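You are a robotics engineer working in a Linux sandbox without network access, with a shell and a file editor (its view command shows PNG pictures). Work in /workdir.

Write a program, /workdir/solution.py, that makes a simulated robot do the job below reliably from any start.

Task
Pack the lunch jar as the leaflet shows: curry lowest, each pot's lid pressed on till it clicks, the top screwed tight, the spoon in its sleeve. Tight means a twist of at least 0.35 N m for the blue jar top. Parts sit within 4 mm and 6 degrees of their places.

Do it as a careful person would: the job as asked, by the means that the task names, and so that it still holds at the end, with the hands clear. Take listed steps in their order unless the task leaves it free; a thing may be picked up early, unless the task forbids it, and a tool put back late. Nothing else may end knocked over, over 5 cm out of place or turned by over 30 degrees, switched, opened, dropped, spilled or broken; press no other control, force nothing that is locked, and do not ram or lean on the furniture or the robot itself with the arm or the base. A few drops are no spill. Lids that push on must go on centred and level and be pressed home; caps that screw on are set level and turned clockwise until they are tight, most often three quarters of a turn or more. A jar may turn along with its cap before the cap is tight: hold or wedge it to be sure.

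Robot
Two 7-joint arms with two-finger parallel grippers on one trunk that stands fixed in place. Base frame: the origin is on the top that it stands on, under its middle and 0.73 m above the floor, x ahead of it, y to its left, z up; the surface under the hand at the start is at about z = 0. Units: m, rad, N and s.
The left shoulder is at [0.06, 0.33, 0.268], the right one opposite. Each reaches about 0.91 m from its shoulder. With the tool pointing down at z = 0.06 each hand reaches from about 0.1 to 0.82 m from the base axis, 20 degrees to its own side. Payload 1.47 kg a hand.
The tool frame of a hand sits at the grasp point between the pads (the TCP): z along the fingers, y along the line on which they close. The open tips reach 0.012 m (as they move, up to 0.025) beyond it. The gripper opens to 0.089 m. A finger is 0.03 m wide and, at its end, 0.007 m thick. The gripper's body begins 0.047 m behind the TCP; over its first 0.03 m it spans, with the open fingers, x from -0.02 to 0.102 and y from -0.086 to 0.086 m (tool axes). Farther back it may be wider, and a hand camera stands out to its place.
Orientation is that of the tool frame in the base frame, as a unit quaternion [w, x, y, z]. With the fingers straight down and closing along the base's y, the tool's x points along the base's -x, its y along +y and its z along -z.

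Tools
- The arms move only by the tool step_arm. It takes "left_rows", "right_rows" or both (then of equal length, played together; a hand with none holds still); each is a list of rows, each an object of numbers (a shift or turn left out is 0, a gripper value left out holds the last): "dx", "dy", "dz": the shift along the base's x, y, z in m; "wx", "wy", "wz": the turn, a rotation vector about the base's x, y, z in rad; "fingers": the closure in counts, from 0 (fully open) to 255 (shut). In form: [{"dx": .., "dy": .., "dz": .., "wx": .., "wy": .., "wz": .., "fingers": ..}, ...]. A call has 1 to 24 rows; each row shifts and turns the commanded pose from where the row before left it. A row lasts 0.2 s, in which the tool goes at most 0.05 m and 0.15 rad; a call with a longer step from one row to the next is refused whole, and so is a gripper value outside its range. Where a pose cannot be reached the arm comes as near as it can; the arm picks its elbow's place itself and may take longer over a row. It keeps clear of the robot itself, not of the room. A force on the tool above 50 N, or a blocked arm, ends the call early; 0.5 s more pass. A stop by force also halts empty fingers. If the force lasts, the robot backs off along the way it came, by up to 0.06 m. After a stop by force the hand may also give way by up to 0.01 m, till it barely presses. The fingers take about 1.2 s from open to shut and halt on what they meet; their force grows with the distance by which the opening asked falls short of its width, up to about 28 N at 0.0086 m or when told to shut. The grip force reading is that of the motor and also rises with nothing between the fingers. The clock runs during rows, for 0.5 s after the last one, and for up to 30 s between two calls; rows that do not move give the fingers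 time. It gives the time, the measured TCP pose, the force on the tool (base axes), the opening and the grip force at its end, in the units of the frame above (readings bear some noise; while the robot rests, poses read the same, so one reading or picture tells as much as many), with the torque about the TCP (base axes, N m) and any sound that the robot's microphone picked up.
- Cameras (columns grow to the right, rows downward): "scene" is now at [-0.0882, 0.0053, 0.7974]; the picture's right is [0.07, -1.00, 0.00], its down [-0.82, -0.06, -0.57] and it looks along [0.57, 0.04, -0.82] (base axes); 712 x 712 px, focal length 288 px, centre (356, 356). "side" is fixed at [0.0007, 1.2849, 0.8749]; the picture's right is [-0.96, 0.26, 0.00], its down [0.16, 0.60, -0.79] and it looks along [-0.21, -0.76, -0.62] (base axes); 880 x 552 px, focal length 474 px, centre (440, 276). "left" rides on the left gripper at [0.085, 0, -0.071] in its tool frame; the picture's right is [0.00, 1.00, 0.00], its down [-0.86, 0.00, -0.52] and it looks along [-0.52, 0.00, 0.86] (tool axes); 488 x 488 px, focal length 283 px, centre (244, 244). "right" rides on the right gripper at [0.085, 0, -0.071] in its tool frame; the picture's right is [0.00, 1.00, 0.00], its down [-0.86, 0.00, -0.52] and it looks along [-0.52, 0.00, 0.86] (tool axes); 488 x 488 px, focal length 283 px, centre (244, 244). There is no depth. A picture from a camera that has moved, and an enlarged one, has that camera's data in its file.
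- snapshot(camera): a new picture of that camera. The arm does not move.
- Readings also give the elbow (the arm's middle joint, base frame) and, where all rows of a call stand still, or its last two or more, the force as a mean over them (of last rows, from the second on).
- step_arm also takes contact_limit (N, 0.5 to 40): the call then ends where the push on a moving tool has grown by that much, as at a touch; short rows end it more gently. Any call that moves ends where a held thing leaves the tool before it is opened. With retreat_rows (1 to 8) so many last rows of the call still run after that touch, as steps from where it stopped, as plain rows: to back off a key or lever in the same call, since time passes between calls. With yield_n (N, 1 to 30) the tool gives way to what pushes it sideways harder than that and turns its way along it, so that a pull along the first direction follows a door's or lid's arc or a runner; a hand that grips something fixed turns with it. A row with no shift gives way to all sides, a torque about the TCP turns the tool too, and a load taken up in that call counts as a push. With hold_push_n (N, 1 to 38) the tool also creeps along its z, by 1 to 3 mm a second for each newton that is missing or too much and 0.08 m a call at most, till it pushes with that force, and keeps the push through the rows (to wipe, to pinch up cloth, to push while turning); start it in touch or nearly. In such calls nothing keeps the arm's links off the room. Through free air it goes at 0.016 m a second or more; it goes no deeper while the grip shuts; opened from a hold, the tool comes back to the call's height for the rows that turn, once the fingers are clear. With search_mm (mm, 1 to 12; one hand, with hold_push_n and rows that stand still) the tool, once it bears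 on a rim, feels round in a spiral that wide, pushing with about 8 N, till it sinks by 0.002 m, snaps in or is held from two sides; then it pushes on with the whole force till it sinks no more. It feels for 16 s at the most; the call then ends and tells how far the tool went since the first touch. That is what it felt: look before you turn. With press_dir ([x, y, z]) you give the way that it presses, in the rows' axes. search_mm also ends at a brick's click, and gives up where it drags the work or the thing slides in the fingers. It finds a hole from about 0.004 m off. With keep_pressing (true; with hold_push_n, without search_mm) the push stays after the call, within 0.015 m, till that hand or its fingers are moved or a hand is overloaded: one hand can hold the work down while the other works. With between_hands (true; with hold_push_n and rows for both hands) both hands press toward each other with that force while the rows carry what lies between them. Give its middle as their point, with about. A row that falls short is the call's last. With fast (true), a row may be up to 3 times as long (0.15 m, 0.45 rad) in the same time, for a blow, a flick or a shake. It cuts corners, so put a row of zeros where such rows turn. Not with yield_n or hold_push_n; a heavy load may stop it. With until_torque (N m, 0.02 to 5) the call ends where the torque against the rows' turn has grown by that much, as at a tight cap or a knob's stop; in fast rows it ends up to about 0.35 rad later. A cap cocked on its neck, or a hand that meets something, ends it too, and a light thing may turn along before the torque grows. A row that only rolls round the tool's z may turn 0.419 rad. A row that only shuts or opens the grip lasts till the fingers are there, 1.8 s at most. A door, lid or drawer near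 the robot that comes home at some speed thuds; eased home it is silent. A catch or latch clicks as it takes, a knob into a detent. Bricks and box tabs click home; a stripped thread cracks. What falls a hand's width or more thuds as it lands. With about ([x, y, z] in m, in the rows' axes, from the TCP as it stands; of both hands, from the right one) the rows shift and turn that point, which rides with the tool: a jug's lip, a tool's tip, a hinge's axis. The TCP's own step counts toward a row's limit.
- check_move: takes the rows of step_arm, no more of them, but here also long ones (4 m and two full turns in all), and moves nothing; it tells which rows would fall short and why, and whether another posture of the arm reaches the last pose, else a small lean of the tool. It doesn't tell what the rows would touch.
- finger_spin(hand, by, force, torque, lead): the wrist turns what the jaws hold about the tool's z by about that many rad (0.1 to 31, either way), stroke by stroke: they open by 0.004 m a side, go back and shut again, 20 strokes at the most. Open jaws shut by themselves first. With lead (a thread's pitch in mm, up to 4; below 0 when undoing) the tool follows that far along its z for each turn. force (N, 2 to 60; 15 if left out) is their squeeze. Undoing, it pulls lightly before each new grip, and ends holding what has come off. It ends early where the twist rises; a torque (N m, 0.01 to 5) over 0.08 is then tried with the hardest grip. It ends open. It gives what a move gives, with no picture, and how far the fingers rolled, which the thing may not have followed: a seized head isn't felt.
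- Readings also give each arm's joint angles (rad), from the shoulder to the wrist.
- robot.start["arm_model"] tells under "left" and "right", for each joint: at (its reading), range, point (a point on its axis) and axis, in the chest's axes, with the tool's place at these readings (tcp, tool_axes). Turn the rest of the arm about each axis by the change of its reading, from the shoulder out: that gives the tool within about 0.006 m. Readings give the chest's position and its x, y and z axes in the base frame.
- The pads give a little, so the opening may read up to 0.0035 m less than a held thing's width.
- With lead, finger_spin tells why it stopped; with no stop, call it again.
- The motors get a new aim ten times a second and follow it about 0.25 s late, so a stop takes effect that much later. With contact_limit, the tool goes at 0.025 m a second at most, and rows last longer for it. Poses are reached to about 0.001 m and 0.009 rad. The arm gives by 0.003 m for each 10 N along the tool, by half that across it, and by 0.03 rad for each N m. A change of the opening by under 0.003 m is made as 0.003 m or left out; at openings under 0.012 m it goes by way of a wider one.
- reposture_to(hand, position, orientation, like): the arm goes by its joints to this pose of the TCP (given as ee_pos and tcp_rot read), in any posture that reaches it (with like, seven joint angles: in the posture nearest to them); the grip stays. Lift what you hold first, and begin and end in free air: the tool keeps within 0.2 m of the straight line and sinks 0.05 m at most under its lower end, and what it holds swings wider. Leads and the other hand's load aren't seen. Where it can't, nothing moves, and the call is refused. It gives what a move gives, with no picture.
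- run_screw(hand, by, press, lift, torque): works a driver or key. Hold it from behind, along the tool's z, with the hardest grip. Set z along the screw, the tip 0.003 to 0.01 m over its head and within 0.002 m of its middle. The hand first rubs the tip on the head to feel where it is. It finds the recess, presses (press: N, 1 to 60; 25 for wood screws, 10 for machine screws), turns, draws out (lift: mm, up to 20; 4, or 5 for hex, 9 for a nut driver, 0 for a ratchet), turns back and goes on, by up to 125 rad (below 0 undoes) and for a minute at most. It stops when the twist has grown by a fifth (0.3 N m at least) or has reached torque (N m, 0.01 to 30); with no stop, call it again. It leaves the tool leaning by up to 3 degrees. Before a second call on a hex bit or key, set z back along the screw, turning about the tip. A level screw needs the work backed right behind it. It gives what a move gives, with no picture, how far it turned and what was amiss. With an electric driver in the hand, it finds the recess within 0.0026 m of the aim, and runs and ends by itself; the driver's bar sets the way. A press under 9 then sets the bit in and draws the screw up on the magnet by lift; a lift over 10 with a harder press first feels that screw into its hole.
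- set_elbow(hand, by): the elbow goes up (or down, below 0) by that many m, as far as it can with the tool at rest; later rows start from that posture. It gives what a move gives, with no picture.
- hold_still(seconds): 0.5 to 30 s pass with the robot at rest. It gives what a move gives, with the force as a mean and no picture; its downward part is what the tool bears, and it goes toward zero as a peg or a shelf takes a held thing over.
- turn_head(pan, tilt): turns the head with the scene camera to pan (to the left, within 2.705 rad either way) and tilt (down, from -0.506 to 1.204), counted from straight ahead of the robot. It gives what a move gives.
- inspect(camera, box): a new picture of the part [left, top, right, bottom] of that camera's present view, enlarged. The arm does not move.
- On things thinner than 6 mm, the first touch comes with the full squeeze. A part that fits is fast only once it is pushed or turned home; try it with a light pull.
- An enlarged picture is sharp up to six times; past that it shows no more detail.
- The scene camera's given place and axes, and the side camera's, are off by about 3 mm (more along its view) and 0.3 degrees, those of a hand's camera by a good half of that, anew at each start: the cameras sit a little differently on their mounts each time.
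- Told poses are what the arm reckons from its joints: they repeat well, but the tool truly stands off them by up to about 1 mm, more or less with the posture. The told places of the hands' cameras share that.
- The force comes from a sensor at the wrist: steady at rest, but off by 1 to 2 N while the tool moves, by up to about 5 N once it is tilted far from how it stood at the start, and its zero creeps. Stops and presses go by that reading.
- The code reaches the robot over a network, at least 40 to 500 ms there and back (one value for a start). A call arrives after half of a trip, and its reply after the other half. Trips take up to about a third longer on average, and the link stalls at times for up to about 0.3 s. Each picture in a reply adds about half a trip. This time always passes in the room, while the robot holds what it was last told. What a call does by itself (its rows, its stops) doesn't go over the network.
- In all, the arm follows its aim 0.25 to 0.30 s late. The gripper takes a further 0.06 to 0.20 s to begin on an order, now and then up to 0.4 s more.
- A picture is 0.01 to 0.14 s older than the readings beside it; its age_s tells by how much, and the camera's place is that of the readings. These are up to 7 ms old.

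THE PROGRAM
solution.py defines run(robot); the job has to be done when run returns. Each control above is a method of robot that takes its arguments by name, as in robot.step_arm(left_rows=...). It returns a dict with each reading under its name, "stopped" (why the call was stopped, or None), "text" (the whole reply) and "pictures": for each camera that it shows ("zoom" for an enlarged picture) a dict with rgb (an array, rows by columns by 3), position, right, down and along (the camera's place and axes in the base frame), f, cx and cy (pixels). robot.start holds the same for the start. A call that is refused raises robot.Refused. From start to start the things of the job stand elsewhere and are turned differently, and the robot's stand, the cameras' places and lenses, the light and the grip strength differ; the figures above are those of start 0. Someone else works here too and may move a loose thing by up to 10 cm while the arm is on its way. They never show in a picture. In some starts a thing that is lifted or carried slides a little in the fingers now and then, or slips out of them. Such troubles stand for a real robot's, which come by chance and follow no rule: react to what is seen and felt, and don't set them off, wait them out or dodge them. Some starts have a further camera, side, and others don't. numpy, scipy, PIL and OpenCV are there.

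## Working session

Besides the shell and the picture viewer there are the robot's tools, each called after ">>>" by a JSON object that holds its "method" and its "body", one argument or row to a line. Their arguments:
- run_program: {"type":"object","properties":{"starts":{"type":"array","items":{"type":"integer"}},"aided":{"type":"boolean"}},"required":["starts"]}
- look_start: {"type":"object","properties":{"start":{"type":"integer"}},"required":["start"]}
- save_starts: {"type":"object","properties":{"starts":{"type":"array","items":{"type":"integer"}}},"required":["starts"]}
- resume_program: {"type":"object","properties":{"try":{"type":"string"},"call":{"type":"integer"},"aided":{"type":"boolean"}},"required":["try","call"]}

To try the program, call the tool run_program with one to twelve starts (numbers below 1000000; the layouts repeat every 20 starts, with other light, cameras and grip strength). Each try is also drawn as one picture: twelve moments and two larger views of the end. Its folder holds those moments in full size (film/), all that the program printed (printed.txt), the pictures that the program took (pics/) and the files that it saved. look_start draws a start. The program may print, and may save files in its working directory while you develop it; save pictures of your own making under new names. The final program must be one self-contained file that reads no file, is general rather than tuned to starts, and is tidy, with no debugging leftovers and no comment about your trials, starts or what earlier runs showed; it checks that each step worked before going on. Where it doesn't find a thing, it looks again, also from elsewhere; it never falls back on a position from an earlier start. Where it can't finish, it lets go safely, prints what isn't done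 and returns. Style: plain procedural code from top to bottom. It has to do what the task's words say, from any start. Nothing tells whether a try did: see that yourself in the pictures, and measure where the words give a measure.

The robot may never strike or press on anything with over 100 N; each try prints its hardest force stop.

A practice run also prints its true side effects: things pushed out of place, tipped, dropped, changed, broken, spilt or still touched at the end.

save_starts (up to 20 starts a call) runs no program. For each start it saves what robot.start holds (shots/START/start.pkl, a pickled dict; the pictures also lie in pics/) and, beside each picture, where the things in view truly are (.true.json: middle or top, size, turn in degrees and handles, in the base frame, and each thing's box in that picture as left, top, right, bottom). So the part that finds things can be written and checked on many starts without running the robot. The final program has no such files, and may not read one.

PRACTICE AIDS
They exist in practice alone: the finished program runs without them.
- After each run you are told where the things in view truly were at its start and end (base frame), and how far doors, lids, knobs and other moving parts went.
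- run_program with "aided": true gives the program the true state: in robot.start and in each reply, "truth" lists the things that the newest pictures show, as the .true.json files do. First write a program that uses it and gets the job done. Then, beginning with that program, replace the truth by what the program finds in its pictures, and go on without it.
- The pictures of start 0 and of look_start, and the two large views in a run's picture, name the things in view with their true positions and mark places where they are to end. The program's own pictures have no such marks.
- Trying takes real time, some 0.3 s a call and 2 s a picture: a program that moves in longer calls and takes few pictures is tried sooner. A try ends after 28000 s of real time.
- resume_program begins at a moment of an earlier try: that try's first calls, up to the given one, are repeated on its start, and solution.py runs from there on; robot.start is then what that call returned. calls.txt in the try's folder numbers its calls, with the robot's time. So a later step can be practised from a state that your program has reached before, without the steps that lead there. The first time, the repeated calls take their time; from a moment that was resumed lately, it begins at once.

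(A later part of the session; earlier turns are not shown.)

```bash
cd /workdir && ./build.sh && wc -l solution.py src/*.py && cat src/a_head.py src/b_arm.py
```

```text
1520 solution.py
  1520 solution.py
    72 src/a_head.py
   273 src/b_arm.py
   136 src/c_move.py
   231 src/d_see.py
   261 src/e_look.py
   452 src/f_act.py
    56 src/g_run.py
    53 src/run_collect.py
    39 src/z_debug.py
  3093 total
"""Pack the lunch jar as its leaflet shows.

Each lid is taken by its bar, set into its pot and pressed till it clicks; the
pot is then carried into the jar by that bar (curry, rice, relish).  The top is
screwed on against the wrist's torque reading and the spoon goes in the sleeve.
Things are found with the head camera and measured with the hand cameras.
"""
import cv2
import numpy as np
from scipy.spatial.transform import Rotation

ORDER = ("yellow", "green", "red")   # curry, rice, relish
ROUND_THINGS = ("top", "jar", "green lid", "red lid", "yellow lid", "green pot", "red pot", "yellow pot")

# Sizes of the parts, in metres.
BOARD_TOP, BOARD_SIZE = 0.012, (0.26, 0.66)
LID_R, RECESS_R, BAR_WIDTH = 0.045, 0.0383, 0.014
LID_HEIGHT, FLANGE, RECESS_DEPTH = 0.014, 0.004, 0.011
POT_R, POT_INNER_R = 0.045, 0.0418
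POT_HEIGHT = {"yellow": 0.040, "green": 0.036, "red": 0.026}
JAR_R, NECK_R, MOUTH_R = 0.052, 0.049, 0.047
JAR_HEIGHT, JAR_SHOULDER, JAR_FLOOR = 0.104, 0.091, 0.008
TOP_R, TOP_SHOULDER, TOP_DISC, TOP_HEIGHT = 0.053, 0.033, 0.036, 0.053
KNOB_R, KNOB_SHOULDER = 0.024, 0.0505
TOP_START, TOP_SEAT, THREAD_PITCH = 0.100, 0.0925, 0.004   # the top's foot over the jar's: set on, and tight
SLEEVE_HEIGHT, SLEEVE_FOOT, SLEEVE_FLOOR = 0.065, 0.008, 0.012
SLEEVE_R, SLEEVE_WIDTH = 0.066, 0.022
SLOT_R, SLOT_WIDTH, SLOT_DEPTH = 0.060, 0.015, 0.005
SPOON_LENGTH, HANDLE_WIDTH, HANDLE_THICKNESS = 0.128, 0.014, 0.003
BOWL_WIDTH, BOWL_LENGTH, BOWL_DEPTH, BOWL_RIM = 0.034, 0.046, 0.007, 0.0025
STAND_SIZE, STAND_ON_BOARD = np.array([0.023, 0.036, 0.029]), np.array([0.065, -0.265, BOARD_TOP])
TIGHTENING = 0.55   # N m, well over the 0.35 that counts as tight
TROUBLES = 10       # so many are put up with before the job is given up

# How colour changes across an edge, as a step in the logarithms of red, green and blue.
BRIGHT, ANY = np.array([0.58, 0.58, 0.58]), np.zeros(3)
HUE = {"yellow": np.array([0.5, 0.7, -0.5]), "green": np.array([-0.4, 0.85, 0.0]), "red": np.array([0.7, -0.5, -0.4]),
       "blue": np.array([-0.7, 0.0, 0.7]), "wood": np.array([0.7, 0.0, -0.7]), "pale": np.array([-0.3, 0.1, 0.95])}
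COLOUR_RANGE = {   # hue in degrees with its spread, and the least saturation
    "yellow": (47, 14, 0.12), "green": (105, 42, 0.2), "red": (0, 16, 0.3), "blue": (222, 30, 0.25)}
TABLE = ((0.08, -0.56), (0.62, 0.62))   # the part of the table that is searched
LOOKOUTS = ((0, 0.0), (1, 0.0), (-1, 0.0), (1, 2.5), (-1, -2.5))   # the board's end, and the camera's side

# The robot.
HANDS = ("left", "right")
SIDE = {"left": 1.0, "right": -1.0}
FULL_OPENING, LID_OPENING, KNOB_OPENING, VIEW_OPENING = 0.0888, 0.028, 0.066, 0.05
TIP_REACH = 0.024        # how far the half-shut fingertips stand out from the TCP
SPOON_GRIP = 0.118       # how far the TCP is from the spoon's tip when the pads hold its bowl
HANDOVER = np.array([0.4, 0.0, 0.24])   # free air between the arms
DEEPEST_IN_JAR = 0.033   # how far the TCP can go under the jar's rim before the fingers' links meet it
FINGER = [(0.015, 0.0, TIP_REACH), (0.015, 0.008, TIP_REACH), (0.018, 0.0, -0.012), (0.018, 0.018, -0.012),
          (0.02, 0.0, -0.047), (0.02, 0.055, -0.047)]   # half width, way out from the pad, z
ELBOW_ROOM = {"left": 0.34, "right": 0.14}   # the right arm has a wall beside it
PARKED = np.array([0.0, -0.8, 0.0, 1.3, 0.0, 1.7])   # joint angles, but for the wrist's roll
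UP = np.array([0.0, 0.0, 1.0])
X, Y, Z, ROLL, PITCH, YAW = np.eye(6)
FLIP = np.diag([1.0, -1.0, -1.0])
YAWS = np.arange(12) * np.pi / 6
ANY_YAW = [(yaw, 0) for yaw in YAWS]   # yaws to choose from, each with its cost

readings = {}     # the robot's latest readings
arms = {}         # each arm's model and its camera's mounting error
head_error = np.zeros(3)   # how far off the head camera sees things
world = {}        # where each thing was last seen: the middle of its foot, and its axes
held = {}         # what is in a hand, and how it sits in the tool's axes
resting_on = {}   # for each thing that has been put in its place, what it is in or on
fastened = set()  # the lids that have clicked, and the top once it is tight
lost = set(ROUND_THINGS)   # the things that have to be found anew
fallen = set()    # the things that have slipped from the fingers and not been taken again
sounds = []       # what the microphone has picked up
tried = []        # the plans made so far, so that a second try comes from another side


# ---------------------------------------------------------------- geometry

def turn(rotvec):
    return Rotation.from_rotvec(rotvec).as_matrix()


def rotvec_of(matrix):
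    return Rotation.from_matrix(matrix).as_rotvec()


def heading(yaw):
    return np.array([np.cos(yaw), np.sin(yaw), 0.0])


def yaw_of(axes):
    return float(np.arctan2(axes[1, 0], axes[0, 0]))


def tilt_of(axes):
    """Angle between a frame's z and the vertical, up or down."""
    return float(np.arccos(min(1.0, abs(axes[2, 2]))))


def wrap(angle):
    return (angle + np.pi) % (2 * np.pi) - np.pi


def pointing_down(yaw):
    """Tool axes with the fingers down and the camera on the side given by yaw."""
    return turn(UP * yaw) @ FLIP


def lying(yaw):
    """The spoon's axes when it lies hollow side up with its bowl toward yaw."""
    return np.column_stack([UP, np.cross(heading(yaw), UP), heading(yaw)])


def at_height(point, z):
    return np.array([point[0], point[1], z])


def apart(a, b):
    return float(np.hypot(a[0] - b[0], a[1] - b[1]))


# ---------------------------------------------------------------- arm model and planning

def load_arms(start):
    chest = np.array(start["chest position"])
    for hand in HANDS:
        model = start["arm_model"][hand]
        axes = np.array(model["axis"])
        arms[hand] = {"at": np.array(model["at"]), "range": np.array(model["range"]),
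                      "point": np.array(model["point"]) + chest, "tcp": np.array(model["tcp"]) + chest,
                      "axis": axes / np.linalg.norm(axes, axis=1, keepdims=True),
                      "tool": np.array(model["tool_axes"]).T, "lens error": np.zeros(3), "calibrated": False}


def chain(hand, joints):
    """TCP, tool axes, joint points and joint axes for each row of joint angles."""
    arm = arms[hand]
    rot, shift = np.tile(np.eye(3), (len(joints), 1, 1)), np.zeros((len(joints), 3))
    points, axes = [], []
    for point, axis, angle in zip(arm["point"], arm["axis"], (joints - arm["at"]).T):
        points.append(rot @ point + shift)
        axes.append(rot @ axis)
        skew = np.cross(np.eye(3), axis)
        rot = rot @ (np.eye(3) + np.sin(angle)[:, None, None] * skew
                     + (1 - np.cos(angle))[:, None, None] * (skew @ skew))
        shift = points[-1] - rot @ point
    return rot @ arm["tcp"] + shift, rot @ arm["tool"], np.stack(points, 1), np.stack(axes, 1)


def converge(hand, joints, position, axes, steps, locked=None):
    """Least-motion inverse kinematics, the way the arm itself follows rows."""
    for _ in range(steps):
        tcp, tool, points, joint_axes = chain(hand, joints)
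        jacobian = np.concatenate([np.cross(joint_axes, tcp[:, None] - points), 0.3 * joint_axes], 2)
        if locked is not None:
            jacobian[:, locked] = 0
        error = np.hstack([position - tcp, 0.15 * np.cross(tool, axes, axis=-2).sum(-1)])
        gram = jacobian.transpose(0, 2, 1) @ jacobian + 1e-5 * np.eye(6)
        change = (jacobian @ np.linalg.solve(gram, error[..., None]))[..., 0]
        joints = joints + change / np.maximum(1, np.abs(change).max(1, keepdims=True) / 0.4)
    return joints, np.linalg.norm(error, axis=1) < 0.001


def postures(hand, position, axes):
    """Joint angles that give a pose, over the swing of the elbow."""
    arm = arms[hand]
    reach = position - arm["point"][0]
    joints = np.tile([0.0, -0.4, 0.0, 2.3, 0.0, 1.3, 0.0], (15, 1))
    joints[:, 2] = np.linspace(-1.4, 1.4, 15)
    for joint in (0, 6):
        tcp, tool, _, joint_axes = chain(hand, joints)
        now, wanted = (tcp - arm["point"][0], reach) if joint == 0 else (tool[:, :, 0], axes[:, 0])
        yaw = np.arctan2(wanted[1], wanted[0]) - np.arctan2(now[:, 1], now[:, 0])
        joints[:, joint] += wrap(yaw) * np.sign(joint_axes[:, joint, 2])
    joints, reached = converge(hand, joints, position, axes, 25, locked=2)
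    return wrap(joints[reached] - arm["range"].mean(1)) + arm["range"].mean(1)


def cylinders_of(name):
    """A thing as upright cylinders: the middle of each one's top, from the thing's foot, and its radius."""
    colour, _, kind = name.rpartition(" ")
    return {"lid": [(UP * LID_HEIGHT, LID_R)], "pot": [(UP * POT_HEIGHT.get(colour, 0), POT_R)],
            "top": [(UP * TOP_DISC, TOP_R), (UP * TOP_HEIGHT, KNOB_R)],
            "jar": [(UP * JAR_HEIGHT, JAR_R), (np.array([SLOT_R, 0, SLEEVE_HEIGHT]), SLEEVE_WIDTH / 2)],
            "spoon": [(UP * SPOON_LENGTH, BOWL_WIDTH / 2)], "stand": [(UP * STAND_SIZE[2], 0.021)]}[kind]


def base_of(name):
    """The thing at the bottom of the stack that a thing is part of."""
    return base_of(resting_on[name]) if name in resting_on else name


def shift_stack(name, shift):
    """Note that a thing has moved, and with it all of the stack that it is part of."""
    for other, thing in world.items():
        if base_of(other) == base_of(name):
            thing["position"] = thing["position"] + shift


def place_for(name):
    """What a round thing goes in or on, and the height of its foot over that one's foot when it is there."""
    colour, _, kind = name.rpartition(" ")
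    if kind == "lid":
        return colour + " pot", lid_seat(colour)
    if kind == "pot":
        return "jar", JAR_FLOOR + sum(POT_HEIGHT[each] + FLANGE for each in ORDER[:ORDER.index(colour)])
    return "jar", TOP_START


def note_seated(name):
    """Note that a round thing is in its place."""
    target, height = place_for(name)
    shift_stack(name, world[target]["position"] + UP * height - world[name]["position"])
    resting_on[name] = target


def is_held(name):
    return bool(held) and base_of(name) == base_of(held["name"])


def lies_under(name, target):
    """Whether a thing is in a target's stack, or has the target lying on it."""
    if target is None or base_of(name) == base_of(target):
        return target is not None
    places = [world[each]["position"] + cylinders_of(each)[0][0] for each in (name, target)]
    return target in ROUND_THINGS and apart(*places) < 0.06 and places[0][2] < places[1][2]


def obstacles(target=None):
    """Upright cylinders (x, y, radius, top) for the head's post and the things, but for a target's stack."""
    found = [(0.0, 0.0, 0.06, 0.8), (0.05, 0.0, 0.045, 0.12)]
    for name, thing in world.items():
        if name != "board" and not is_held(name) and not lies_under(name, target):
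            for top, radius in cylinders_of(name):
                x, y, z = thing["position"] + thing["axes"] @ top
                found.append((x, y, radius, z))
    return np.array(found)


def stands_near(hand):
    """Upright cylinders for both arms' stands and for the inner side of the other arm's shoulder."""
    x, y, _ = arms[hand]["point"][0]
    return np.array([(x, each, 0.078, 0.34) for each in (y, -y, SIDE[hand] * 0.028 - y)])


def away_from_stands(position):
    """The level direction that leads away from the nearer arm's stand."""
    stand = min((arms[hand]["point"][0] for hand in HANDS), key=lambda point: apart(point, position))
    return at_height(position - stand, 0.0) / apart(stand, position)


def hand_points(opening):
    """Points on the outside of a hand, in tool axes."""
    half = opening / 2
    corners = [(0.015, half + 0.008, TIP_REACH), (0.015, half + 0.016, -0.005),
               (0.018, half + 0.042, -0.035), (0.04, 0.06, -0.05), (0.045, 0.045, -0.16),
               (0.06, 0.025, -0.09), (0.045, 0.045, -0.26)]
    points = [(sx * x, sy * y, z) for x, y, z in corners for sx in (-1, 1) for sy in (-1, 1)]
    points += [(x, y, z) for x in (0.07, 0.102) for y in (-0.02, 0.02) for z in (-0.055, -0.095)]
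    return np.array(points)


def lid_seat(colour):
    """The height of a closed lid's foot over its pot's foot."""
    return POT_HEIGHT[colour] + FLANGE - LID_HEIGHT


def outline(name):
    """Points round the top and the foot of a thing, with the pot under a lid, from the thing's foot."""
    top, radius = cylinders_of(name)[0]
    rim = np.array([radius * heading(a) for a in np.linspace(0, 2 * np.pi, 16, endpoint=False)])
    foot = rim
    if name.endswith("lid"):
        foot = rim - UP * lid_seat(name.split()[0]) if name in resting_on else rim * POT_INNER_R / LID_R
    return np.vstack([rim + top, foot])


def load_points():
    """The outline of what is held, in tool axes."""
    return held["position"] + outline(held["name"]) @ held["axes"].T


def shape_of(hand, opening):
    """Points on the outside of a hand and of what it holds, in tool axes."""
    return np.vstack([hand_points(opening), load_points()]) if hand == held.get("hand") else hand_points(opening)


def clearance(points, cylinders):
    """Least distance from each set of points to the cylinders and to the leaflets behind the board."""
    radial = np.linalg.norm(points[..., None, :2] - cylinders[:, :2], axis=-1) - cylinders[:, 2]
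    above = points[..., None, 2] - cylinders[:, 3]
    gap = np.where((radial > 0) & (above > 0), np.hypot(radial, above), np.maximum(radial, above)).min(-1)
    foot = world["board"]["back"] if "board" in world else np.inf
    slope = 0.87 * (foot - points[..., 0]) + 0.5 * points[..., 2]
    return np.minimum(gap, np.maximum(slope, points[..., 2] - 0.28)).min(-1)


def posture_cost(hand, joints, shape, cylinders):
    """How awkward each posture is; infinite where it is out of range or too near to something."""
    arm = arms[hand]
    tcp, tool, points, _ = chain(hand, joints)
    margin = np.minimum(joints - arm["range"][:, 0], arm["range"][:, 1] - joints)
    links = np.concatenate([points[:, 2:5], points[:, 3:4] + (points[:, 4:5] - points[:, 3:4])
                            * np.array([0.25, 0.5, 0.75])[:, None]], 1)
    outboard = (SIDE[hand] * (links[..., 1] - arm["point"][0][1])).max(1) - ELBOW_ROOM[hand]
    to_head = np.linalg.norm(links[..., :2] - [-0.02, 0.0], axis=-1).min(1)
    outside = tcp[:, None] + shape @ tool.transpose(0, 2, 1)
    room, to_stands = clearance(outside, cylinders), clearance(outside, stands_near(hand))
    cost = (0.5 * joints[:, 2] ** 2 + 0.02 * joints[:, 6] ** 2 + 2 * np.maximum(0, 1 - margin / 0.3).sum(1)
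            + 3 * np.maximum(0, 1 + outboard / 0.07) + 3 * np.maximum(0, 1 - (to_head - 0.1) / 0.08)
            + 4 * np.maximum(0, 1 - np.minimum(room, to_stands) / 0.03) + 3000 * np.maximum(0, 0.004 - to_stands)
            + 3 * np.maximum(0, 1 - joints[:, 3]))
    allowed = ((margin.min(1) > 0.04) & (outboard < 0) & (to_head > 0.1) & (links[..., 2].min(1) > 0.13)
               & (joints[:, 3] > 0.55) & (room > 0.004) & (to_stands > -0.01))
    return np.where(allowed, cost, np.inf)


def choose(options, opening, target, purpose):
    """The best plan among tool poses given as (hand, position, axes, extra cost); the target may be touched."""
    cylinders, best = obstacles(target), {"cost": np.inf}
    for hand, position, axes, extra in sorted(options, key=lambda option: option[3]):
        if extra > best["cost"]:
            break
        joints = postures(hand, position, axes)
        if len(joints) == 0:
            continue
        across = max(0.0, -SIDE[hand] * position[1] - 0.05)
        repeats = sum(1.5 + 3 * (np.abs(each["axes"] - axes).max() < 0.06) for each in tried
                      if purpose and (each["purpose"], each["hand"]) == (purpose, hand)
                      and apart(each["position"], position) < 0.02)
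        costs = posture_cost(hand, joints, shape_of(hand, opening), cylinders) + extra + 10 * across + repeats
        posture = joints[np.argmin(costs)]
        cost = costs.min() + 0.1 * np.abs(posture - readings[hand + "_joint angles"]).sum()
        if cost < best["cost"]:
            best = {"purpose": purpose, "hand": hand, "position": position, "axes": axes, "joints": posture,
                    "cost": cost}
    if not np.isfinite(best["cost"]):
        raise RuntimeError(f"no hand has room {purpose or 'to look'}")
    dbg("plan", purpose, best["hand"], round(best["cost"], 1), best["joints"].round(2), "tilt %.0f" % np.degrees(tilt_of(best["axes"])))  #D
    tried.append(best)
    return best


def rolled(goal, roll):
    """An upright plan with the wrist's roll set to an angle."""
    joints = np.append(goal["joints"][:6], roll)
    return {**goal, "joints": joints, "axes": pointing_down(yaw_of(chain(goal["hand"], joints[None])[1][0]))}
```

```bash
cd /workdir && cat src/c_move.py
```

```text
# ---------------------------------------------------------------- moving

def call(robot, control, **arguments):
    """Use one of the robot's controls and keep the readings that it gives; a refused call is asked again."""
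    for tries_left in (2, 1, 0):
        try:
            reply = getattr(robot, control)(**arguments)
            break
        except robot.Refused as refusal:
            dbg("REFUSED", control, refusal)  #D
            if not tries_left:
                raise RuntimeError(f"{control} was refused: {refusal}")
    reply["stopped"] = reply["stopped"] or next((key for key in reply if "out of reach" in key), None)
    readings.update(reply)
    sounds.append(str(reply.get("heard")))
    trace(control, arguments, reply)  #D
    check_grip()
    return reply


def tool_pose(hand):
    w, x, y, z = readings[hand + "_tcp_rot"]
    return np.array(readings[hand + "_ee_pos"]), Rotation.from_quat([x, y, z, w]).as_matrix()


def opening_of(hand):
    return readings[hand + "_gripper_width"]


def check_grip():
    """If the fingers have shut on nothing, the load has fallen, most likely on the board under them."""
    if held and opening_of(held["hand"]) < held["width"] - 0.004:
        name, base, below = held["name"], base_of(held["name"]), tool_pose(held["hand"])[0]
        held.clear()
        shift_stack(base, at_height(below, BOARD_TOP) - world[base]["position"])
        lost.add(name)
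        fallen.add(name)
        raise RuntimeError(f"the {name} slipped from the fingers")


def step(robot, hand, rows, **options):
    return call(robot, "step_arm", **{hand + "_rows": rows}, **options)


def set_fingers(robot, hand, opening):
    """Open the fingers to a width; 0 shuts them with the full squeeze."""
    step(robot, hand, [{"fingers": round(255 * (1 - opening / FULL_OPENING))}])


def rows_for(shift, spin, pace):
    count = max(1, int(np.ceil(max(np.linalg.norm(shift) / pace, np.linalg.norm(spin) / 0.1))))
    keys = ("dx", "dy", "dz", "wx", "wy", "wz")
    return [dict(zip(keys, (np.concatenate([shift, spin]) / count).tolist()))] * count


def move_by(robot, hand, shift, spin=ANY, touch=None, pace=0.02):
    """Move in a straight line; with touch (N), stop at a contact.  True if it got there."""
    rows = rows_for(shift, spin, pace)
    for first in range(0, len(rows), 24):
        options = {"contact_limit": touch} if touch else {}
        if step(robot, hand, rows[first:first + 24], **options)["stopped"]:
            return False
    return True


def move_to(robot, hand, position, axes=None, touch=None, pace=0.02):
    here, now = tool_pose(hand)
    spin = ANY if axes is None else rotvec_of(axes @ now.T)
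    return move_by(robot, hand, position - here, spin, touch, pace)


def go_to(robot, hand, position, axes=None, touch=None):
    """Move in a straight line through what should be free air."""
    if not move_to(robot, hand, position, axes, touch):
        raise RuntimeError(f"the {hand} hand was stopped: {readings['stopped']}")


def rise_to(robot, hand, z):
    """Lift a hand to a height at least, going on after a stop, and round an arm's stand that is in the way."""
    for _ in range(5):
        here = tool_pose(hand)[0]
        if here[2] > z - 0.003 or move_to(robot, hand, at_height(here, z)):
            return
        if "out of reach" in readings["stopped"]:
            move_by(robot, hand, 0.015 * away_from_stands(here), touch=4)
    raise RuntimeError(f"the {hand} hand cannot rise: {readings['stopped']}")


def swing_to(robot, hand, position, axes, joints):
    """Go by the joints to a pose in a chosen posture."""
    x, y, z, w = Rotation.from_matrix(axes).as_quat()
    reply = call(robot, "reposture_to", hand=hand, position=position.tolist(),
                 orientation=[w, x, y, z], like=joints.tolist())
    if reply["stopped"]:
        raise RuntimeError(f"the {hand} arm was stopped: {reply['stopped']}")


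def followed(hand, joints, first, last, axes):
    """The postures that the arm takes as its tool moves along a straight line."""
    way = [np.array(joints)]
    for position in np.linspace(first, last, 9)[1:]:
        way.append(converge(hand, way[-1][None], position, axes, 3)[0][0])
    return np.array(way)


def travel(robot, goal, least, back=0.0):
    """Bring a hand over a planned pose, or back from there, at the lowest clear height from least up."""
    hand, axes = goal["hand"], goal["axes"]
    for other in HANDS:
        if other not in (hand, held.get("hand")):
            park(robot, other)
    here, now = tool_pose(hand)
    shape = shape_of(hand, opening_of(hand))
    for z in np.arange(least, 0.5, 0.015):
        over = at_height(goal["position"], z)
        place = over - back * heading(yaw_of(axes))
        first = followed(hand, readings[hand + "_joint angles"], here, at_height(here, max(z, here[2])), now)[-1]
        last = followed(hand, followed(hand, goal["joints"], goal["position"], over, axes)[-1], over, place, axes)
        tcp, tool, _, _ = chain(hand, np.vstack([np.linspace(first, last[-1], 30), last]))
        if clearance(tcp[:, None] + shape @ tool.transpose(0, 2, 1), obstacles()).min() > 0.018:
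            break
    else:
        raise RuntimeError(f"the {hand} hand has no clear way")
    rise_to(robot, hand, z)
    swing_to(robot, hand, place, axes, last[-1])


def park(robot, hand):
    """Draw an arm up and back, out of the other's way and of the head camera's view."""
    joints = np.append(PARKED, np.clip(readings[hand + "_joint angles"][6], -2.0, 2.0))
    tcp, tool, _, _ = chain(hand, joints[None])
    if np.linalg.norm(tool_pose(hand)[0] - tcp[0]) > 0.02:
        rise_to(robot, hand, 0.26)
        swing_to(robot, hand, tcp[0], tool[0], joints)
```

```bash
cd /workdir && cat src/d_see.py
```

```text
# ---------------------------------------------------------------- shapes
# An edge is a row of four vectors: a point, the edge's direction, the side that it shows
# from (zero: any) and the colour on its left less that on its right.

def ring(radius, z, facing, colour, count=48):
    """Edges round a circle, the inside on their left; facing 1 shows from outside, -1 from across."""
    out = np.array([heading(a) for a in np.linspace(0, 2 * np.pi, count, endpoint=False)])
    return np.stack([out * radius + UP * z, np.cross(UP, out), out * facing, np.tile(colour, (count, 1))], 1)


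def line(first, last, colour, facing=(0, 0, 0), count=12):
    first, last = np.array(first), np.array(last)
    return np.array([[point, last - first, facing, colour] for point in np.linspace(first, last, count)])


def both_sides(edges):
    """Edges together with their mirror image in y."""
    return np.concatenate([edges, edges * [[1, -1, 1], [-1, 1, -1], [1, -1, 1], [1, 1, 1]]])


def round_edges(name):
    """The edges of a thing that look the same however it is turned, from the middle of its foot."""
    colour, _, kind = name.rpartition(" ")
    hue = HUE[colour or "blue"]
    if kind == "lid":
        rings = [(LID_R, LID_HEIGHT, -1, hue), (LID_R, LID_HEIGHT, 1, BRIGHT), (RECESS_R, LID_HEIGHT, 0, -BRIGHT)]
    elif kind == "pot":
        top = POT_HEIGHT[colour]
        rings = [(POT_R, top, -1, hue), (POT_R, top, 1, BRIGHT), (POT_INNER_R, top, 0, -BRIGHT), (POT_R, 0, 1, hue)]
    elif kind == "top":
        rings = [(TOP_R, TOP_SHOULDER, -1, hue), (TOP_R, 0, 1, hue), (KNOB_R, TOP_DISC, 1, BRIGHT),
                 (KNOB_R, KNOB_SHOULDER, 0, BRIGHT)]
    else:
        rings = [(NECK_R, JAR_HEIGHT, -1, (BRIGHT + hue) / 1.4), (MOUTH_R, JAR_HEIGHT, 0, -BRIGHT),
                 (NECK_R, JAR_SHOULDER, 1, BRIGHT), (JAR_R, 0, 1, hue)]
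    return np.concatenate([ring(*each) for each in rings])


def bar_edges():
    return both_sides(line((0.033, BAR_WIDTH / 2, LID_HEIGHT), (-0.033, BAR_WIDTH / 2, LID_HEIGHT), BRIGHT, count=20))


def sleeve_edges():
    """The sleeve's mouth and outer wall, from the middle of the jar's foot, with x toward the sleeve."""
    near, far, half, top = SLOT_R + SLOT_DEPTH / 2, SLOT_R - SLOT_DEPTH / 2, SLOT_WIDTH / 2, SLEEVE_HEIGHT
    side, outward = SLEEVE_WIDTH / 2, (1, 0, 0.2)
    return both_sides(np.concatenate([
        line((near, 0, top), (near, half, top), -BRIGHT, outward, 5),
        line((near, half, top), (far, half, top), -BRIGHT, outward, 5),
        line((far, half, top), (far, 0, top), -BRIGHT, outward, 5),
        line((SLEEVE_R, side, top), (SLOT_R - 0.004, side, top), ANY, outward, 5),
        line((SLEEVE_R, 0, top), (SLEEVE_R, side, top), ANY, outward, 5),
        line((SLEEVE_R, side, SLEEVE_FOOT), (SLEEVE_R, side, top), ANY, outward, 10),
        line((SLEEVE_R, 0, SLEEVE_FOOT), (SLEEVE_R, side, SLEEVE_FOOT), HUE["blue"], outward, 5)]))


def spoon_edges(lowest=0.0, colour=ANY):
    """The spoon from lowest up, from the middle of the handle's end, with x to the bowl's flat side."""
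    front, half, middle = HANDLE_THICKNESS / 2, HANDLE_WIDTH / 2, SPOON_LENGTH - BOWL_LENGTH / 2
    bowl = [[(BOWL_RIM, BOWL_WIDTH / 2 * np.sin(a), middle - BOWL_LENGTH / 2 * np.cos(a)),
             (0, BOWL_WIDTH * np.cos(a), BOWL_LENGTH * np.sin(a)), ANY, colour] for a in np.linspace(0.55, 3.05, 24)]
    handle = line((front, half, lowest), (front, half, SPOON_LENGTH - BOWL_LENGTH), colour, count=16)
    return both_sides(np.concatenate([bowl, handle, line((front, 0, lowest), (front, half, lowest), colour, count=6)]))


def standing_spoon_edges():
    """The spoon together with the front of its stand."""
    x, y, z = STAND_SIZE * [0.5, 0.5, 1]
    stand = [line((x, 0, z), (x, y, z), ANY, count=8), line((x, y, z), (-x, y, z), ANY, count=8),
             line((x, y, 0), (x, y, z), ANY, count=6), line((x, 0, 0), (x, y, 0), ANY, count=6)]
    return np.concatenate([spoon_edges(z, HUE["pale"]), both_sides(np.concatenate(stand))])


def board_edges():
    x, y = np.array(BOARD_SIZE) / 2
    corners = [(x, -y, BOARD_TOP), (x, y, BOARD_TOP), (-x, y, BOARD_TOP), (-x, -y, BOARD_TOP)]
    return np.concatenate([line(corners[k - 1], corners[k], HUE["wood"], count=30) for k in range(4)])


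# ---------------------------------------------------------------- pictures

def project(view, points):
    offset = points - view["position"]
    depth = np.maximum(offset @ view["along"], 1e-3)
    return np.stack([view["cx"] + view["f"] * (offset @ view["right"]) / depth,
                     view["cy"] + view["f"] * (offset @ view["down"]) / depth], -1)


def sample(image, pixels):
    """An image's values at rows of pixel places; zero outside it."""
    return cv2.remap(image, (pixels - 0.5).astype(np.float32), None, cv2.INTER_LINEAR)


def prepare(picture, blur=0.8):
    """A picture with its colour gradients, evened out in contrast, and a plane that marks what is in view."""
    view = {key: np.array(picture[key], float) for key in ("position", "right", "down", "along", "f", "cx", "cy")}
    view["rgb"] = np.asarray(picture["rgb"])[..., :3].astype(np.float32)
    level = np.log(cv2.GaussianBlur(view["rgb"], (0, 0), blur) + 25)
    du, dv = cv2.Sobel(level, cv2.CV_32F, 1, 0) / 8, cv2.Sobel(level, cv2.CV_32F, 0, 1) / 8
    energy = cv2.GaussianBlur((du * du + dv * dv).sum(2), (0, 0), 3 * blur) + (0.03 / blur) ** 2
    view["du"], view["dv"] = du / np.sqrt(energy)[..., None], dv / np.sqrt(energy)[..., None]
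    view["seen"] = np.ones_like(energy)
    return view


def hide(view, points):
    """Mark what lies behind the hull of some points as out of view."""
    hull = cv2.convexHull(project(view, points).astype(np.int32))
    cv2.fillConvexPoly(view["seen"], hull, 0)
    cv2.polylines(view["seen"], [hull], True, 0, 7)


def edge_score(views, edges, positions, axes):
    """How well a shape's edges lie on those of the pictures, for each of many poses."""
    points, tangents, facing = (edges[:, k] @ np.swapaxes(axes, -1, -2) for k in range(3))
    points = points + positions[:, None]
    found, counted = 0.0, 0.1 * len(edges)
    for view in views:
        pixels = project(view, points)
        way = project(view, points + 1e-4 * tangents) - pixels
        way /= np.linalg.norm(way, axis=-1, keepdims=True) + 1e-12
        du, dv = sample(view["du"], pixels), sample(view["dv"], pixels)
        across, along = du * way[..., 1:] - dv * way[..., :1], du * way[..., :1] + dv * way[..., 1:]
        strength = (0.5 * np.linalg.norm(across, axis=-1) + 0.5 * (across * edges[:, 3]).sum(-1)
                    - 0.5 * np.linalg.norm(along, axis=-1))
        weight = sample(view["seen"], pixels) * (((view["position"] - points) * facing).sum(-1) >= 0)
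        found, counted = found + (weight * strength).sum(1), counted + weight.sum(1)
    return found / counted


def search(views, edges, pose, moves, count):
    """The best pose on a grid of up to count steps of each move (a shift and a turn, six numbers)."""
    steps = np.stack(np.meshgrid(*[np.arange(-count, count + 1)] * len(moves)), -1).reshape(-1, len(moves))
    changes = steps @ np.array(moves)
    positions, axes = pose["position"] + changes[:, :3], turn(changes[:, 3:]) @ pose["axes"]
    scores = edge_score(views, edges, positions, axes) - 1e-6 * np.abs(steps).sum(1)
    best = int(np.argmax(scores))
    return {"position": positions[best], "axes": axes[best], "score": float(scores[best])}


def refine(views, edges, pose, moves):
    """Climb to the nearest best pose in ever smaller steps."""
    for scale in (1, 0.5, 0.25, 0.1):
        for _ in range(12):
            before, pose = pose, search(views, edges, pose, scale * np.array(moves), 1)
            if np.array_equal(before["position"], pose["position"]) and np.allclose(before["axes"], pose["axes"]):
                break
    return pose


def best_of(poses):
    return max(poses, key=lambda pose: pose["score"])


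def colour_mask(view, colour):
    hue, saturation, value = np.moveaxis(cv2.cvtColor(view["rgb"] / 255, cv2.COLOR_RGB2HSV), -1, 0)
    middle, spread, least = COLOUR_RANGE[colour]
    inside = (np.abs((hue - middle + 180) % 360 - 180) < spread) & (saturation > least) & (value > 0.08)
    return inside.astype(np.float32) * view["seen"]


def level_grid(low, high, z, spacing):
    x, y = np.meshgrid(np.arange(low[0], high[0], spacing), np.arange(low[1], high[1], spacing))
    return np.stack([x, y, np.full_like(x, z)], -1)


def find_board(view):
    """The board's place on the table: from its long edges first, then from its ends."""
    pose = {"position": at_height(np.mean(TABLE, 0), 0.0), "axes": np.eye(3)}
    pose = search([view], board_edges(), pose, [0.003 * X, 0.005 * YAW], 45)
    pose = search([view], board_edges(), pose, [0.002 * Y], 120)
    return refine([view], board_edges(), pose, [0.002 * X, 0.002 * Y, 0.01 * YAW])


def find_round(view, name, area, z, taken=()):
    """The best place in an area for a round thing with its foot at z, away from the taken places."""
    colour, _, kind = name.rpartition(" ")
    radius, height = {"lid": (0.041, LID_HEIGHT), "pot": (POT_R - 0.002, POT_HEIGHT.get(colour)),
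                      "top": (0.043, TOP_DISC), "jar": (JAR_R, JAR_HEIGHT / 2)}[kind]
    places = level_grid(*area, z, 0.003)
    mask = cv2.blur(colour_mask(view, colour or "blue"), (3, 3))
    match = sum(sample(mask, project(view, places + point)) for point in ring(radius, height, 0, ANY, 16)[:, 0]) / 16
    for place in taken:
        match[np.linalg.norm(places[..., :2] - place[:2], axis=-1) < 0.06] = 0
    likely = np.argsort(-match.ravel())[:np.clip((match > 0.2).sum(), 2500, 25000)]
    places, match = places.reshape(-1, 3)[likely], match.ravel()[likely]
    scores = edge_score([view], round_edges(name), places, np.eye(3)) * np.minimum(1, match / 0.2)
    found = []
    for _ in range(3):
        pose = {"position": places[np.argmax(scores)], "axes": np.eye(3)}
        scores[np.linalg.norm(places - pose["position"], axis=1) < 0.03] = -1
        found.append(fit_round([view], name, pose, 0.003, lean=kind == "lid"))
    return best_of(found)


def fit_round(views, name, guess, reach, lean=False, depth=False):
    """Fit a round thing within reach of a guess; with lean its tilt is free, with depth its distance."""
    edges, starts, moves = round_edges(name), [guess], [0.001 * X, 0.001 * Y]
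    if depth:
        sight = guess["position"] - views[0]["position"]
        moves.append(0.002 * np.append(sight / np.linalg.norm(sight), ANY))
    if lean:
        moves += [0.04 * ROLL, 0.04 * PITCH]
        starts += [{**guess, "axes": turn(0.25 * heading(a))} for a in YAWS[::2]]
    starts = [search(views, edges, start, [0.0015 * X, 0.0015 * Y], round(reach / 0.0015)) for start in starts]
    pose = best_of(refine(views, edges, start, moves) for start in starts)
    if name.endswith("lid"):
        spin = np.append(ANY, pose["axes"][:, 2])
        pose = search(views, bar_edges(), pose, [0.03 * spin], 53)
        bar = refine(views, bar_edges(), pose, [0.015 * spin])
        pose = refine(views, np.concatenate([edges, bar_edges()]), bar, moves[:2] + [0.01 * spin])
        pose["score"] = min(pose["score"], 1.35 * bar["score"])
    return pose


def fit_lying_spoon(views, spot, reach):
    """The best pose for the spoon lying within reach of a spot: its bowl is looked for first, then its handle."""
    edges, middle = spoon_edges(0.0, HUE["pale"]), UP * (SPOON_LENGTH - BOWL_LENGTH / 2)
    edges[:, 0] -= middle
    bowl, poses = edges[edges[:, 0, 2] > -BOWL_LENGTH / 2], []
    for z in (0.004, BOARD_TOP + 0.004):
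        places = level_grid(spot - reach, spot + reach, z, 0.003).reshape(-1, 3)
        scores = np.max([edge_score(views, bowl, places, lying(yaw)) for yaw in YAWS[:6]], 0)
        poses += [search(views, edges, {"position": place, "axes": lying(0.0)}, [0.03 * YAW], 105)
                  for place in places[np.argsort(-scores)[:100]]]
    pose = best_of(poses)
    pitch = np.append(ANY, pose["axes"][:, 1])
    pose = refine(views, edges, pose, [0.001 * X, 0.001 * Y, 0.002 * Z, 0.01 * YAW, 0.02 * pitch])
    return {**pose, "position": pose["position"] - pose["axes"] @ middle}
```

```bash
cd /workdir && cat src/e_look.py
```

```text
# ---------------------------------------------------------------- looking

def enlarged(robot, camera, view, points):
    """A new picture of the part of a camera's view that holds some points."""
    pixels = project(view, points)
    size = view["rgb"].shape[1::-1]
    box = [*np.clip(pixels.min(0) - 8, 0, size), *np.clip(pixels.max(0) + 8, 0, size)]
    return call(robot, "inspect", camera=camera, box=[int(edge) for edge in box])["pictures"]["zoom"]


def hand_view(hand, picture, blur=0.8):
    """A hand camera's picture, with the camera where it truly sits and the fingers marked."""
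    position, axes = tool_pose(hand)
    view = prepare(picture, blur)
    view["position"] = view["position"] - axes @ arms[hand]["lens error"]
    half = opening_of(hand) / 2
    for side in (1, -1):
        for part in (FINGER[:4], FINGER[2:]):
            hide(view, position + np.array([(x * width, side * (half + y), z) for width, y, z in part
                                            for x in (1, -1)]) @ axes.T)
    return view


def look(robot, hand):
    return hand_view(hand, call(robot, "snapshot", camera=hand)["pictures"][hand])


def hide_load(view):
    if held:
        position, axes = tool_pose(held["hand"])
        hide(view, position + load_points() @ axes.T)
    return view


def uppermost(name):
    """What shows of a pot or the jar from above: its lid or top, the pot that sticks out, or itself."""
    covers = ("top", "red lid") if name == "jar" else (name.replace("pot", "lid"),)
    return next((cover for cover in covers if base_of(cover) == name), name)


def note_place(name, pose):
    """Note where a thing was seen; the stack that it is part of goes along."""
    known = world.setdefault(name, dict(pose))
    shift_stack(name, at_height(pose["position"] - known["position"], 0.0))
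    known["position"] = pose["position"]
    if name.endswith("lid"):
        known["axes"] = pose["axes"] if tilt_of(pose["axes"]) > 0.06 else turn(UP * yaw_of(pose["axes"]))


def measure(view, name, reach=0.018, least=0.4):
    """Measure a round thing that should be within reach of where it was last seen."""
    known = world[name]
    guess = known if name.endswith("lid") else {**known, "axes": np.eye(3)}
    pose = fit_round([view], name, guess, reach, lean=name.endswith("lid"), depth=name.endswith(("lid", "top")))
    dbg("measure", name, fmt(pose), "moved", ((pose["position"] - known["position"]) * 1000).round(1), truth_of(name, pose))  #D
    if pose["score"] < least:
        lost.add(name)
        raise RuntimeError(f"the {name} is not where it was")
    note_place(name, pose)
    return dict(known)


def measure_load(view):
    """Measure how a held lid or top sits in the fingers.  Gives the view with what that hides marked."""
    position, axes = tool_pose(held["hand"])
    edges = round_edges(held["name"])
    if held["name"].endswith("lid"):
        edges = np.concatenate([edges, bar_edges()])
    x, y, z = (np.append(axis, ANY) for axis in axes.T)
    pitch, roll = np.append(ANY, axes[:, 1]), np.append(ANY, axes[:, 0])
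    fits = []
    for tipped in 0.07 * np.arange(-3, 4):
        pose = {"position": position + axes @ held["position"], "axes": turn(tipped * axes[:, 1]) @ axes @ held["axes"]}
        pose = search([view], edges, pose, [0.0012 * x, 0.001 * z], 7)
        fits.append(refine([view], edges, pose, [0.001 * x, 0.001 * y, 0.001 * z, 0.02 * pitch, 0.01 * roll]))
    pose = best_of(fits)
    dbg("load", held["name"], "%.2f" % pose["score"], ((pose["position"] - position) @ axes * 1000).round(1), "tilt", np.degrees((axes.T @ pose["axes"])[:2, 2]).round(1), "w", opening_of(held["hand"]), truth_of(held["name"], pose))  #D
    if pose["score"] < 0.4:
        raise RuntimeError(f"the {held['name']} does not sit right in the fingers")
    held.update(position=(pose["position"] - position) @ axes, axes=axes.T @ pose["axes"])
    return hide_load(view)


def look_over_table(robot):
    """The head camera's view of the table, enlarged."""
    call(robot, "turn_head", pan=0.0, tilt=1.1)
    whole = prepare(call(robot, "snapshot", camera="scene")["pictures"]["scene"])
    corners = np.array([(x, y, 0.0) for x, _ in TABLE for _, y in TABLE])
    view = hide_load(prepare(enlarged(robot, "scene", whole, corners), 1.0))
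    view["position"] = view["position"] - head_error
    return view


def look_from_lookout(robot, side, yaw):
    """A hand camera's view from high over one end of the board, or over its middle."""
    hand = held.get("hand") or ("left" if side > 0 else "right")
    place = world["board"]["position"] + [0.0, 0.2 * side, 0.33] - 0.035 * heading(yaw)
    options = [(hand, place + [x, 0.0, 0.0], pointing_down(yaw), 50 * x) for x in (0.0, 0.03, 0.06)]
    travel(robot, choose(options, opening_of(hand), None, None), place[2])
    return hide_load(look(robot, hand))


def find_things(view, names, wanted):
    """Note where the wanted ones among some things are, if the picture shows them."""
    area = TABLE[0], (world["board"]["back"], TABLE[1][1])
    taken = [world[name]["position"] for name in names if name not in wanted]
    for name in wanted:
        pose = find_round(view, name, area, world[name]["position"][2] if name in resting_on else BOARD_TOP, taken)
        dbg("found", name, fmt(pose), truth_of(name, pose))  #D
        if pose["score"] > 0.45:
            note_place(name, pose)
            taken.append(pose["position"])
            lost.discard(name)


def plan_look(place, purpose=None, hands=HANDS, yaws=ANY_YAW):
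    """A plan for a hand to hover at a place with its camera on one of some sides, each with its cost."""
    options = [(hand, place, pointing_down(yaw), cost) for hand in hands for yaw, cost in yaws]
    return choose(options, VIEW_OPENING, None, purpose)


def look_round(robot, goal, rolls):
    """Views from a planned pose with the wrist rolled to several angles, each with the tool's axes."""
    hand, views = goal["hand"], []
    set_fingers(robot, hand, VIEW_OPENING)
    for roll in rolls:
        travel(robot, rolled(goal, roll), goal["position"][2])
        views.append({**look(robot, hand), "tool": tool_pose(hand)[1]})
    return views


def find_fallen(robot, name):
    """Measure how a fallen thing lies: it may be on another, and a pot may be in the jar."""
    spot, base = world[name]["position"], base_of(name)
    views = look_round(robot, plan_look(at_height(spot, 0.27), f"to look for the {name}"), (-1.3, 1.3))
    poses = [find_round(views[0], name, (spot - 0.07, spot + 0.07), z) for z in np.arange(0, 0.17, 0.012)]
    pose = best_of(fit_round(views, name, pose, 0.003, lean=True, depth=True) for pose in poses)
    dbg("fallen", name, fmt(pose), truth_of(name, pose))  #D
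    if pose["score"] > 0.45:
        shift_stack(name, pose["position"] - spot)
        note_place(name, pose)
        lost.discard(name)
        home = world["jar"]["position"] + UP * place_for(base)[1]
        if base.endswith("pot") and np.linalg.norm(world[base]["position"] - home) < 0.012:
            note_seated(base)
            fallen.discard(name)


def survey(robot):
    """Find the board and each thing or stack on it: with the head camera, then with those of the hands."""
    view = look_over_table(robot)
    if "board" not in world:
        board = find_board(view)
        if board["score"] < 0.3:
            raise RuntimeError("the board is not to be seen")
        world["board"] = {**board, "back": board["position"][0] + BOARD_SIZE[0] / 2 + 0.03}
        world["stand"] = {"position": board["position"] + board["axes"] @ STAND_ON_BOARD,
                          "axes": board["axes"] @ turn(-UP * np.pi / 2)}
        world["spoon"] = dict(world["stand"])
    showing = [uppermost(name) for name in ROUND_THINGS if name not in resting_on and not is_held(name)]
    names = [name for name in ROUND_THINGS if name in showing]
    find_things(view, names, names)
    for name in fallen.intersection(names):
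        find_fallen(robot, name)
    for side, yaw in LOOKOUTS:
        if lost.intersection(names):
            find_things(look_from_lookout(robot, side, yaw), names, [name for name in names if name in lost])
    if lost.intersection(names):
        raise RuntimeError("not to be seen: " + ", ".join(lost.intersection(names)))


def over_jar():
    return world["jar"]["position"] + UP * (JAR_HEIGHT + 0.1)


def look_at_jar(robot, yaw):
    """A view of the jar from above, from about the side given by yaw."""
    goal = plan_look(over_jar(), yaws=[(yaw + off, 10 * abs(off)) for off in (0.0, -0.3, 0.3)])
    travel(robot, goal, goal["position"][2])
    set_fingers(robot, goal["hand"], VIEW_OPENING)
    return look(robot, goal["hand"])


def calibrate(robot, hand):
    """Find how a hand's camera sits on its mount: the jar must be at one place in views from all sides.

    That place also tells how far off the head camera saw everything.
    """
    views = look_round(robot, plan_look(over_jar(), hands=[hand]), (-2.1, 0.0, 2.1))
    poses = [fit_round([view], "jar", world["jar"], 0.024, depth=True) for view in views]
    terms = np.vstack([np.hstack([np.eye(3)[:, :2], view["tool"]]) for view in views])
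    places = np.concatenate([pose["position"] - UP * BOARD_TOP for pose in poses])
    solved = np.linalg.lstsq(terms, places, rcond=None)[0]
    dbg("calibrate", hand, (solved * 1000).round(1), "res %.2f" % (1000 * np.abs(terms @ solved - places).max()))  #D
    if min(pose["score"] for pose in poses) < 0.5 or np.abs(terms @ solved - places).max() > 0.0015:
        lost.add("jar")
        raise RuntimeError("the jar is not where it was")
    if not any(arm["calibrated"] for arm in arms.values()):
        head_error[:2] = world["jar"]["position"][:2] - solved[:2]
        for thing in world.values():
            thing["position"] = thing["position"] - head_error
    arms[hand].update({"lens error": solved[2:], "calibrated": True})
    note_place("jar", {"position": at_height(solved, BOARD_TOP)})
    views = [{**view, "position": view["position"] - view["tool"] @ solved[2:]} for view in views]
    world["jar"]["axes"] = search(views, sleeve_edges(), world["jar"], [0.015 * YAW], 210)["axes"]
    dbg("sleeve", fmt(search(views, sleeve_edges(), world["jar"], [0.015 * YAW], 0)), truth_of("jar", world["jar"]))  #D


def find_sleeve(robot):
    """Measure which way the jar's sleeve points: from where it last showed, then from other sides."""
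    jar, fits = world["jar"], []
    for turned in (0.0, 1.05, -1.05, 2.1, -2.1, 3.15):
        view = look_at_jar(robot, yaw_of(jar["axes"]) + turned)
        measure(view, "top")
        pose = search([view], sleeve_edges(), jar, [0.015 * YAW], 210)
        outward = np.append(pose["axes"][:, 0], ANY)
        fits.append(refine([view], sleeve_edges(), pose, [0.0005 * outward, 0.005 * YAW]))
        dbg("sleeve", fmt(fits[-1]), truth_of("jar", fits[-1]))  #D
        if fits[-1]["score"] > 0.45:
            break
    if best_of(fits)["score"] < 0.3:
        lost.add("top")
        raise RuntimeError("the jar's sleeve is not to be seen")
    jar["axes"] = best_of(fits)["axes"]


def in_sleeve(height):
    """A point on the sleeve's axis, at a height over the jar's foot."""
    return world["jar"]["position"] + world["jar"]["axes"] @ [SLOT_R, 0, height]


def spoon_is_sheathed(robot):
    view = look_at_jar(robot, yaw_of(world["jar"]["axes"]))
    edges = spoon_edges(SLEEVE_HEIGHT - SLEEVE_FLOOR, BRIGHT)
    pose = {"position": in_sleeve(SLEEVE_FLOOR), "axes": world["jar"]["axes"]}
    pose = search([view], edges, pose, [0.001 * X, 0.001 * Y], 6)
    pose = refine([view], edges, pose, [0.001 * X, 0.001 * Y, 0.01 * ROLL, 0.01 * PITCH])
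    dbg("sheathed", fmt(pose), truth_of("spoon", pose))  #D
    return pose["score"] > 0.5


def find_lying_spoon(robot):
    """Measure how the fallen spoon lies; its bowl's rim is lower than its handle when the dome is up."""
    seen = fit_lying_spoon([look_over_table(robot)], world["spoon"]["position"], 0.25)
    for side, yaw in LOOKOUTS:
        if seen["score"] < 0.7:
            view = look_from_lookout(robot, side, yaw)
            seen = best_of([seen, fit_lying_spoon([view], view["position"], 0.25)])
    spot = seen["position"] + seen["axes"][:, 2] * SPOON_LENGTH / 2
    views = look_round(robot, plan_look(at_height(spot, 0.22), "to look for the spoon"), (-1.3, 1.3))
    for view in views:
        hide(view, world["top"]["position"] + np.vstack([outline("top"), outline("top") - UP * TOP_SEAT]))
    spoon = fit_lying_spoon(views, spot, 0.08)
    dbg("lying", "%.2f" % seen["score"], fmt(spoon), "slope %.1f" % np.degrees(spoon["axes"][2, 2]), truth_of("spoon", spoon))  #D
    if spoon["score"] < 0.65:
        raise RuntimeError("the spoon is not to be seen")
    along = spoon["axes"][:, 2]
    over = turn(UP * np.pi * (along[2] < -0.02))
    world["spoon"] = {"position": spoon["position"] - UP * 0.002, "axes": lying(np.arctan2(along[1], along[0])) @ over}
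```

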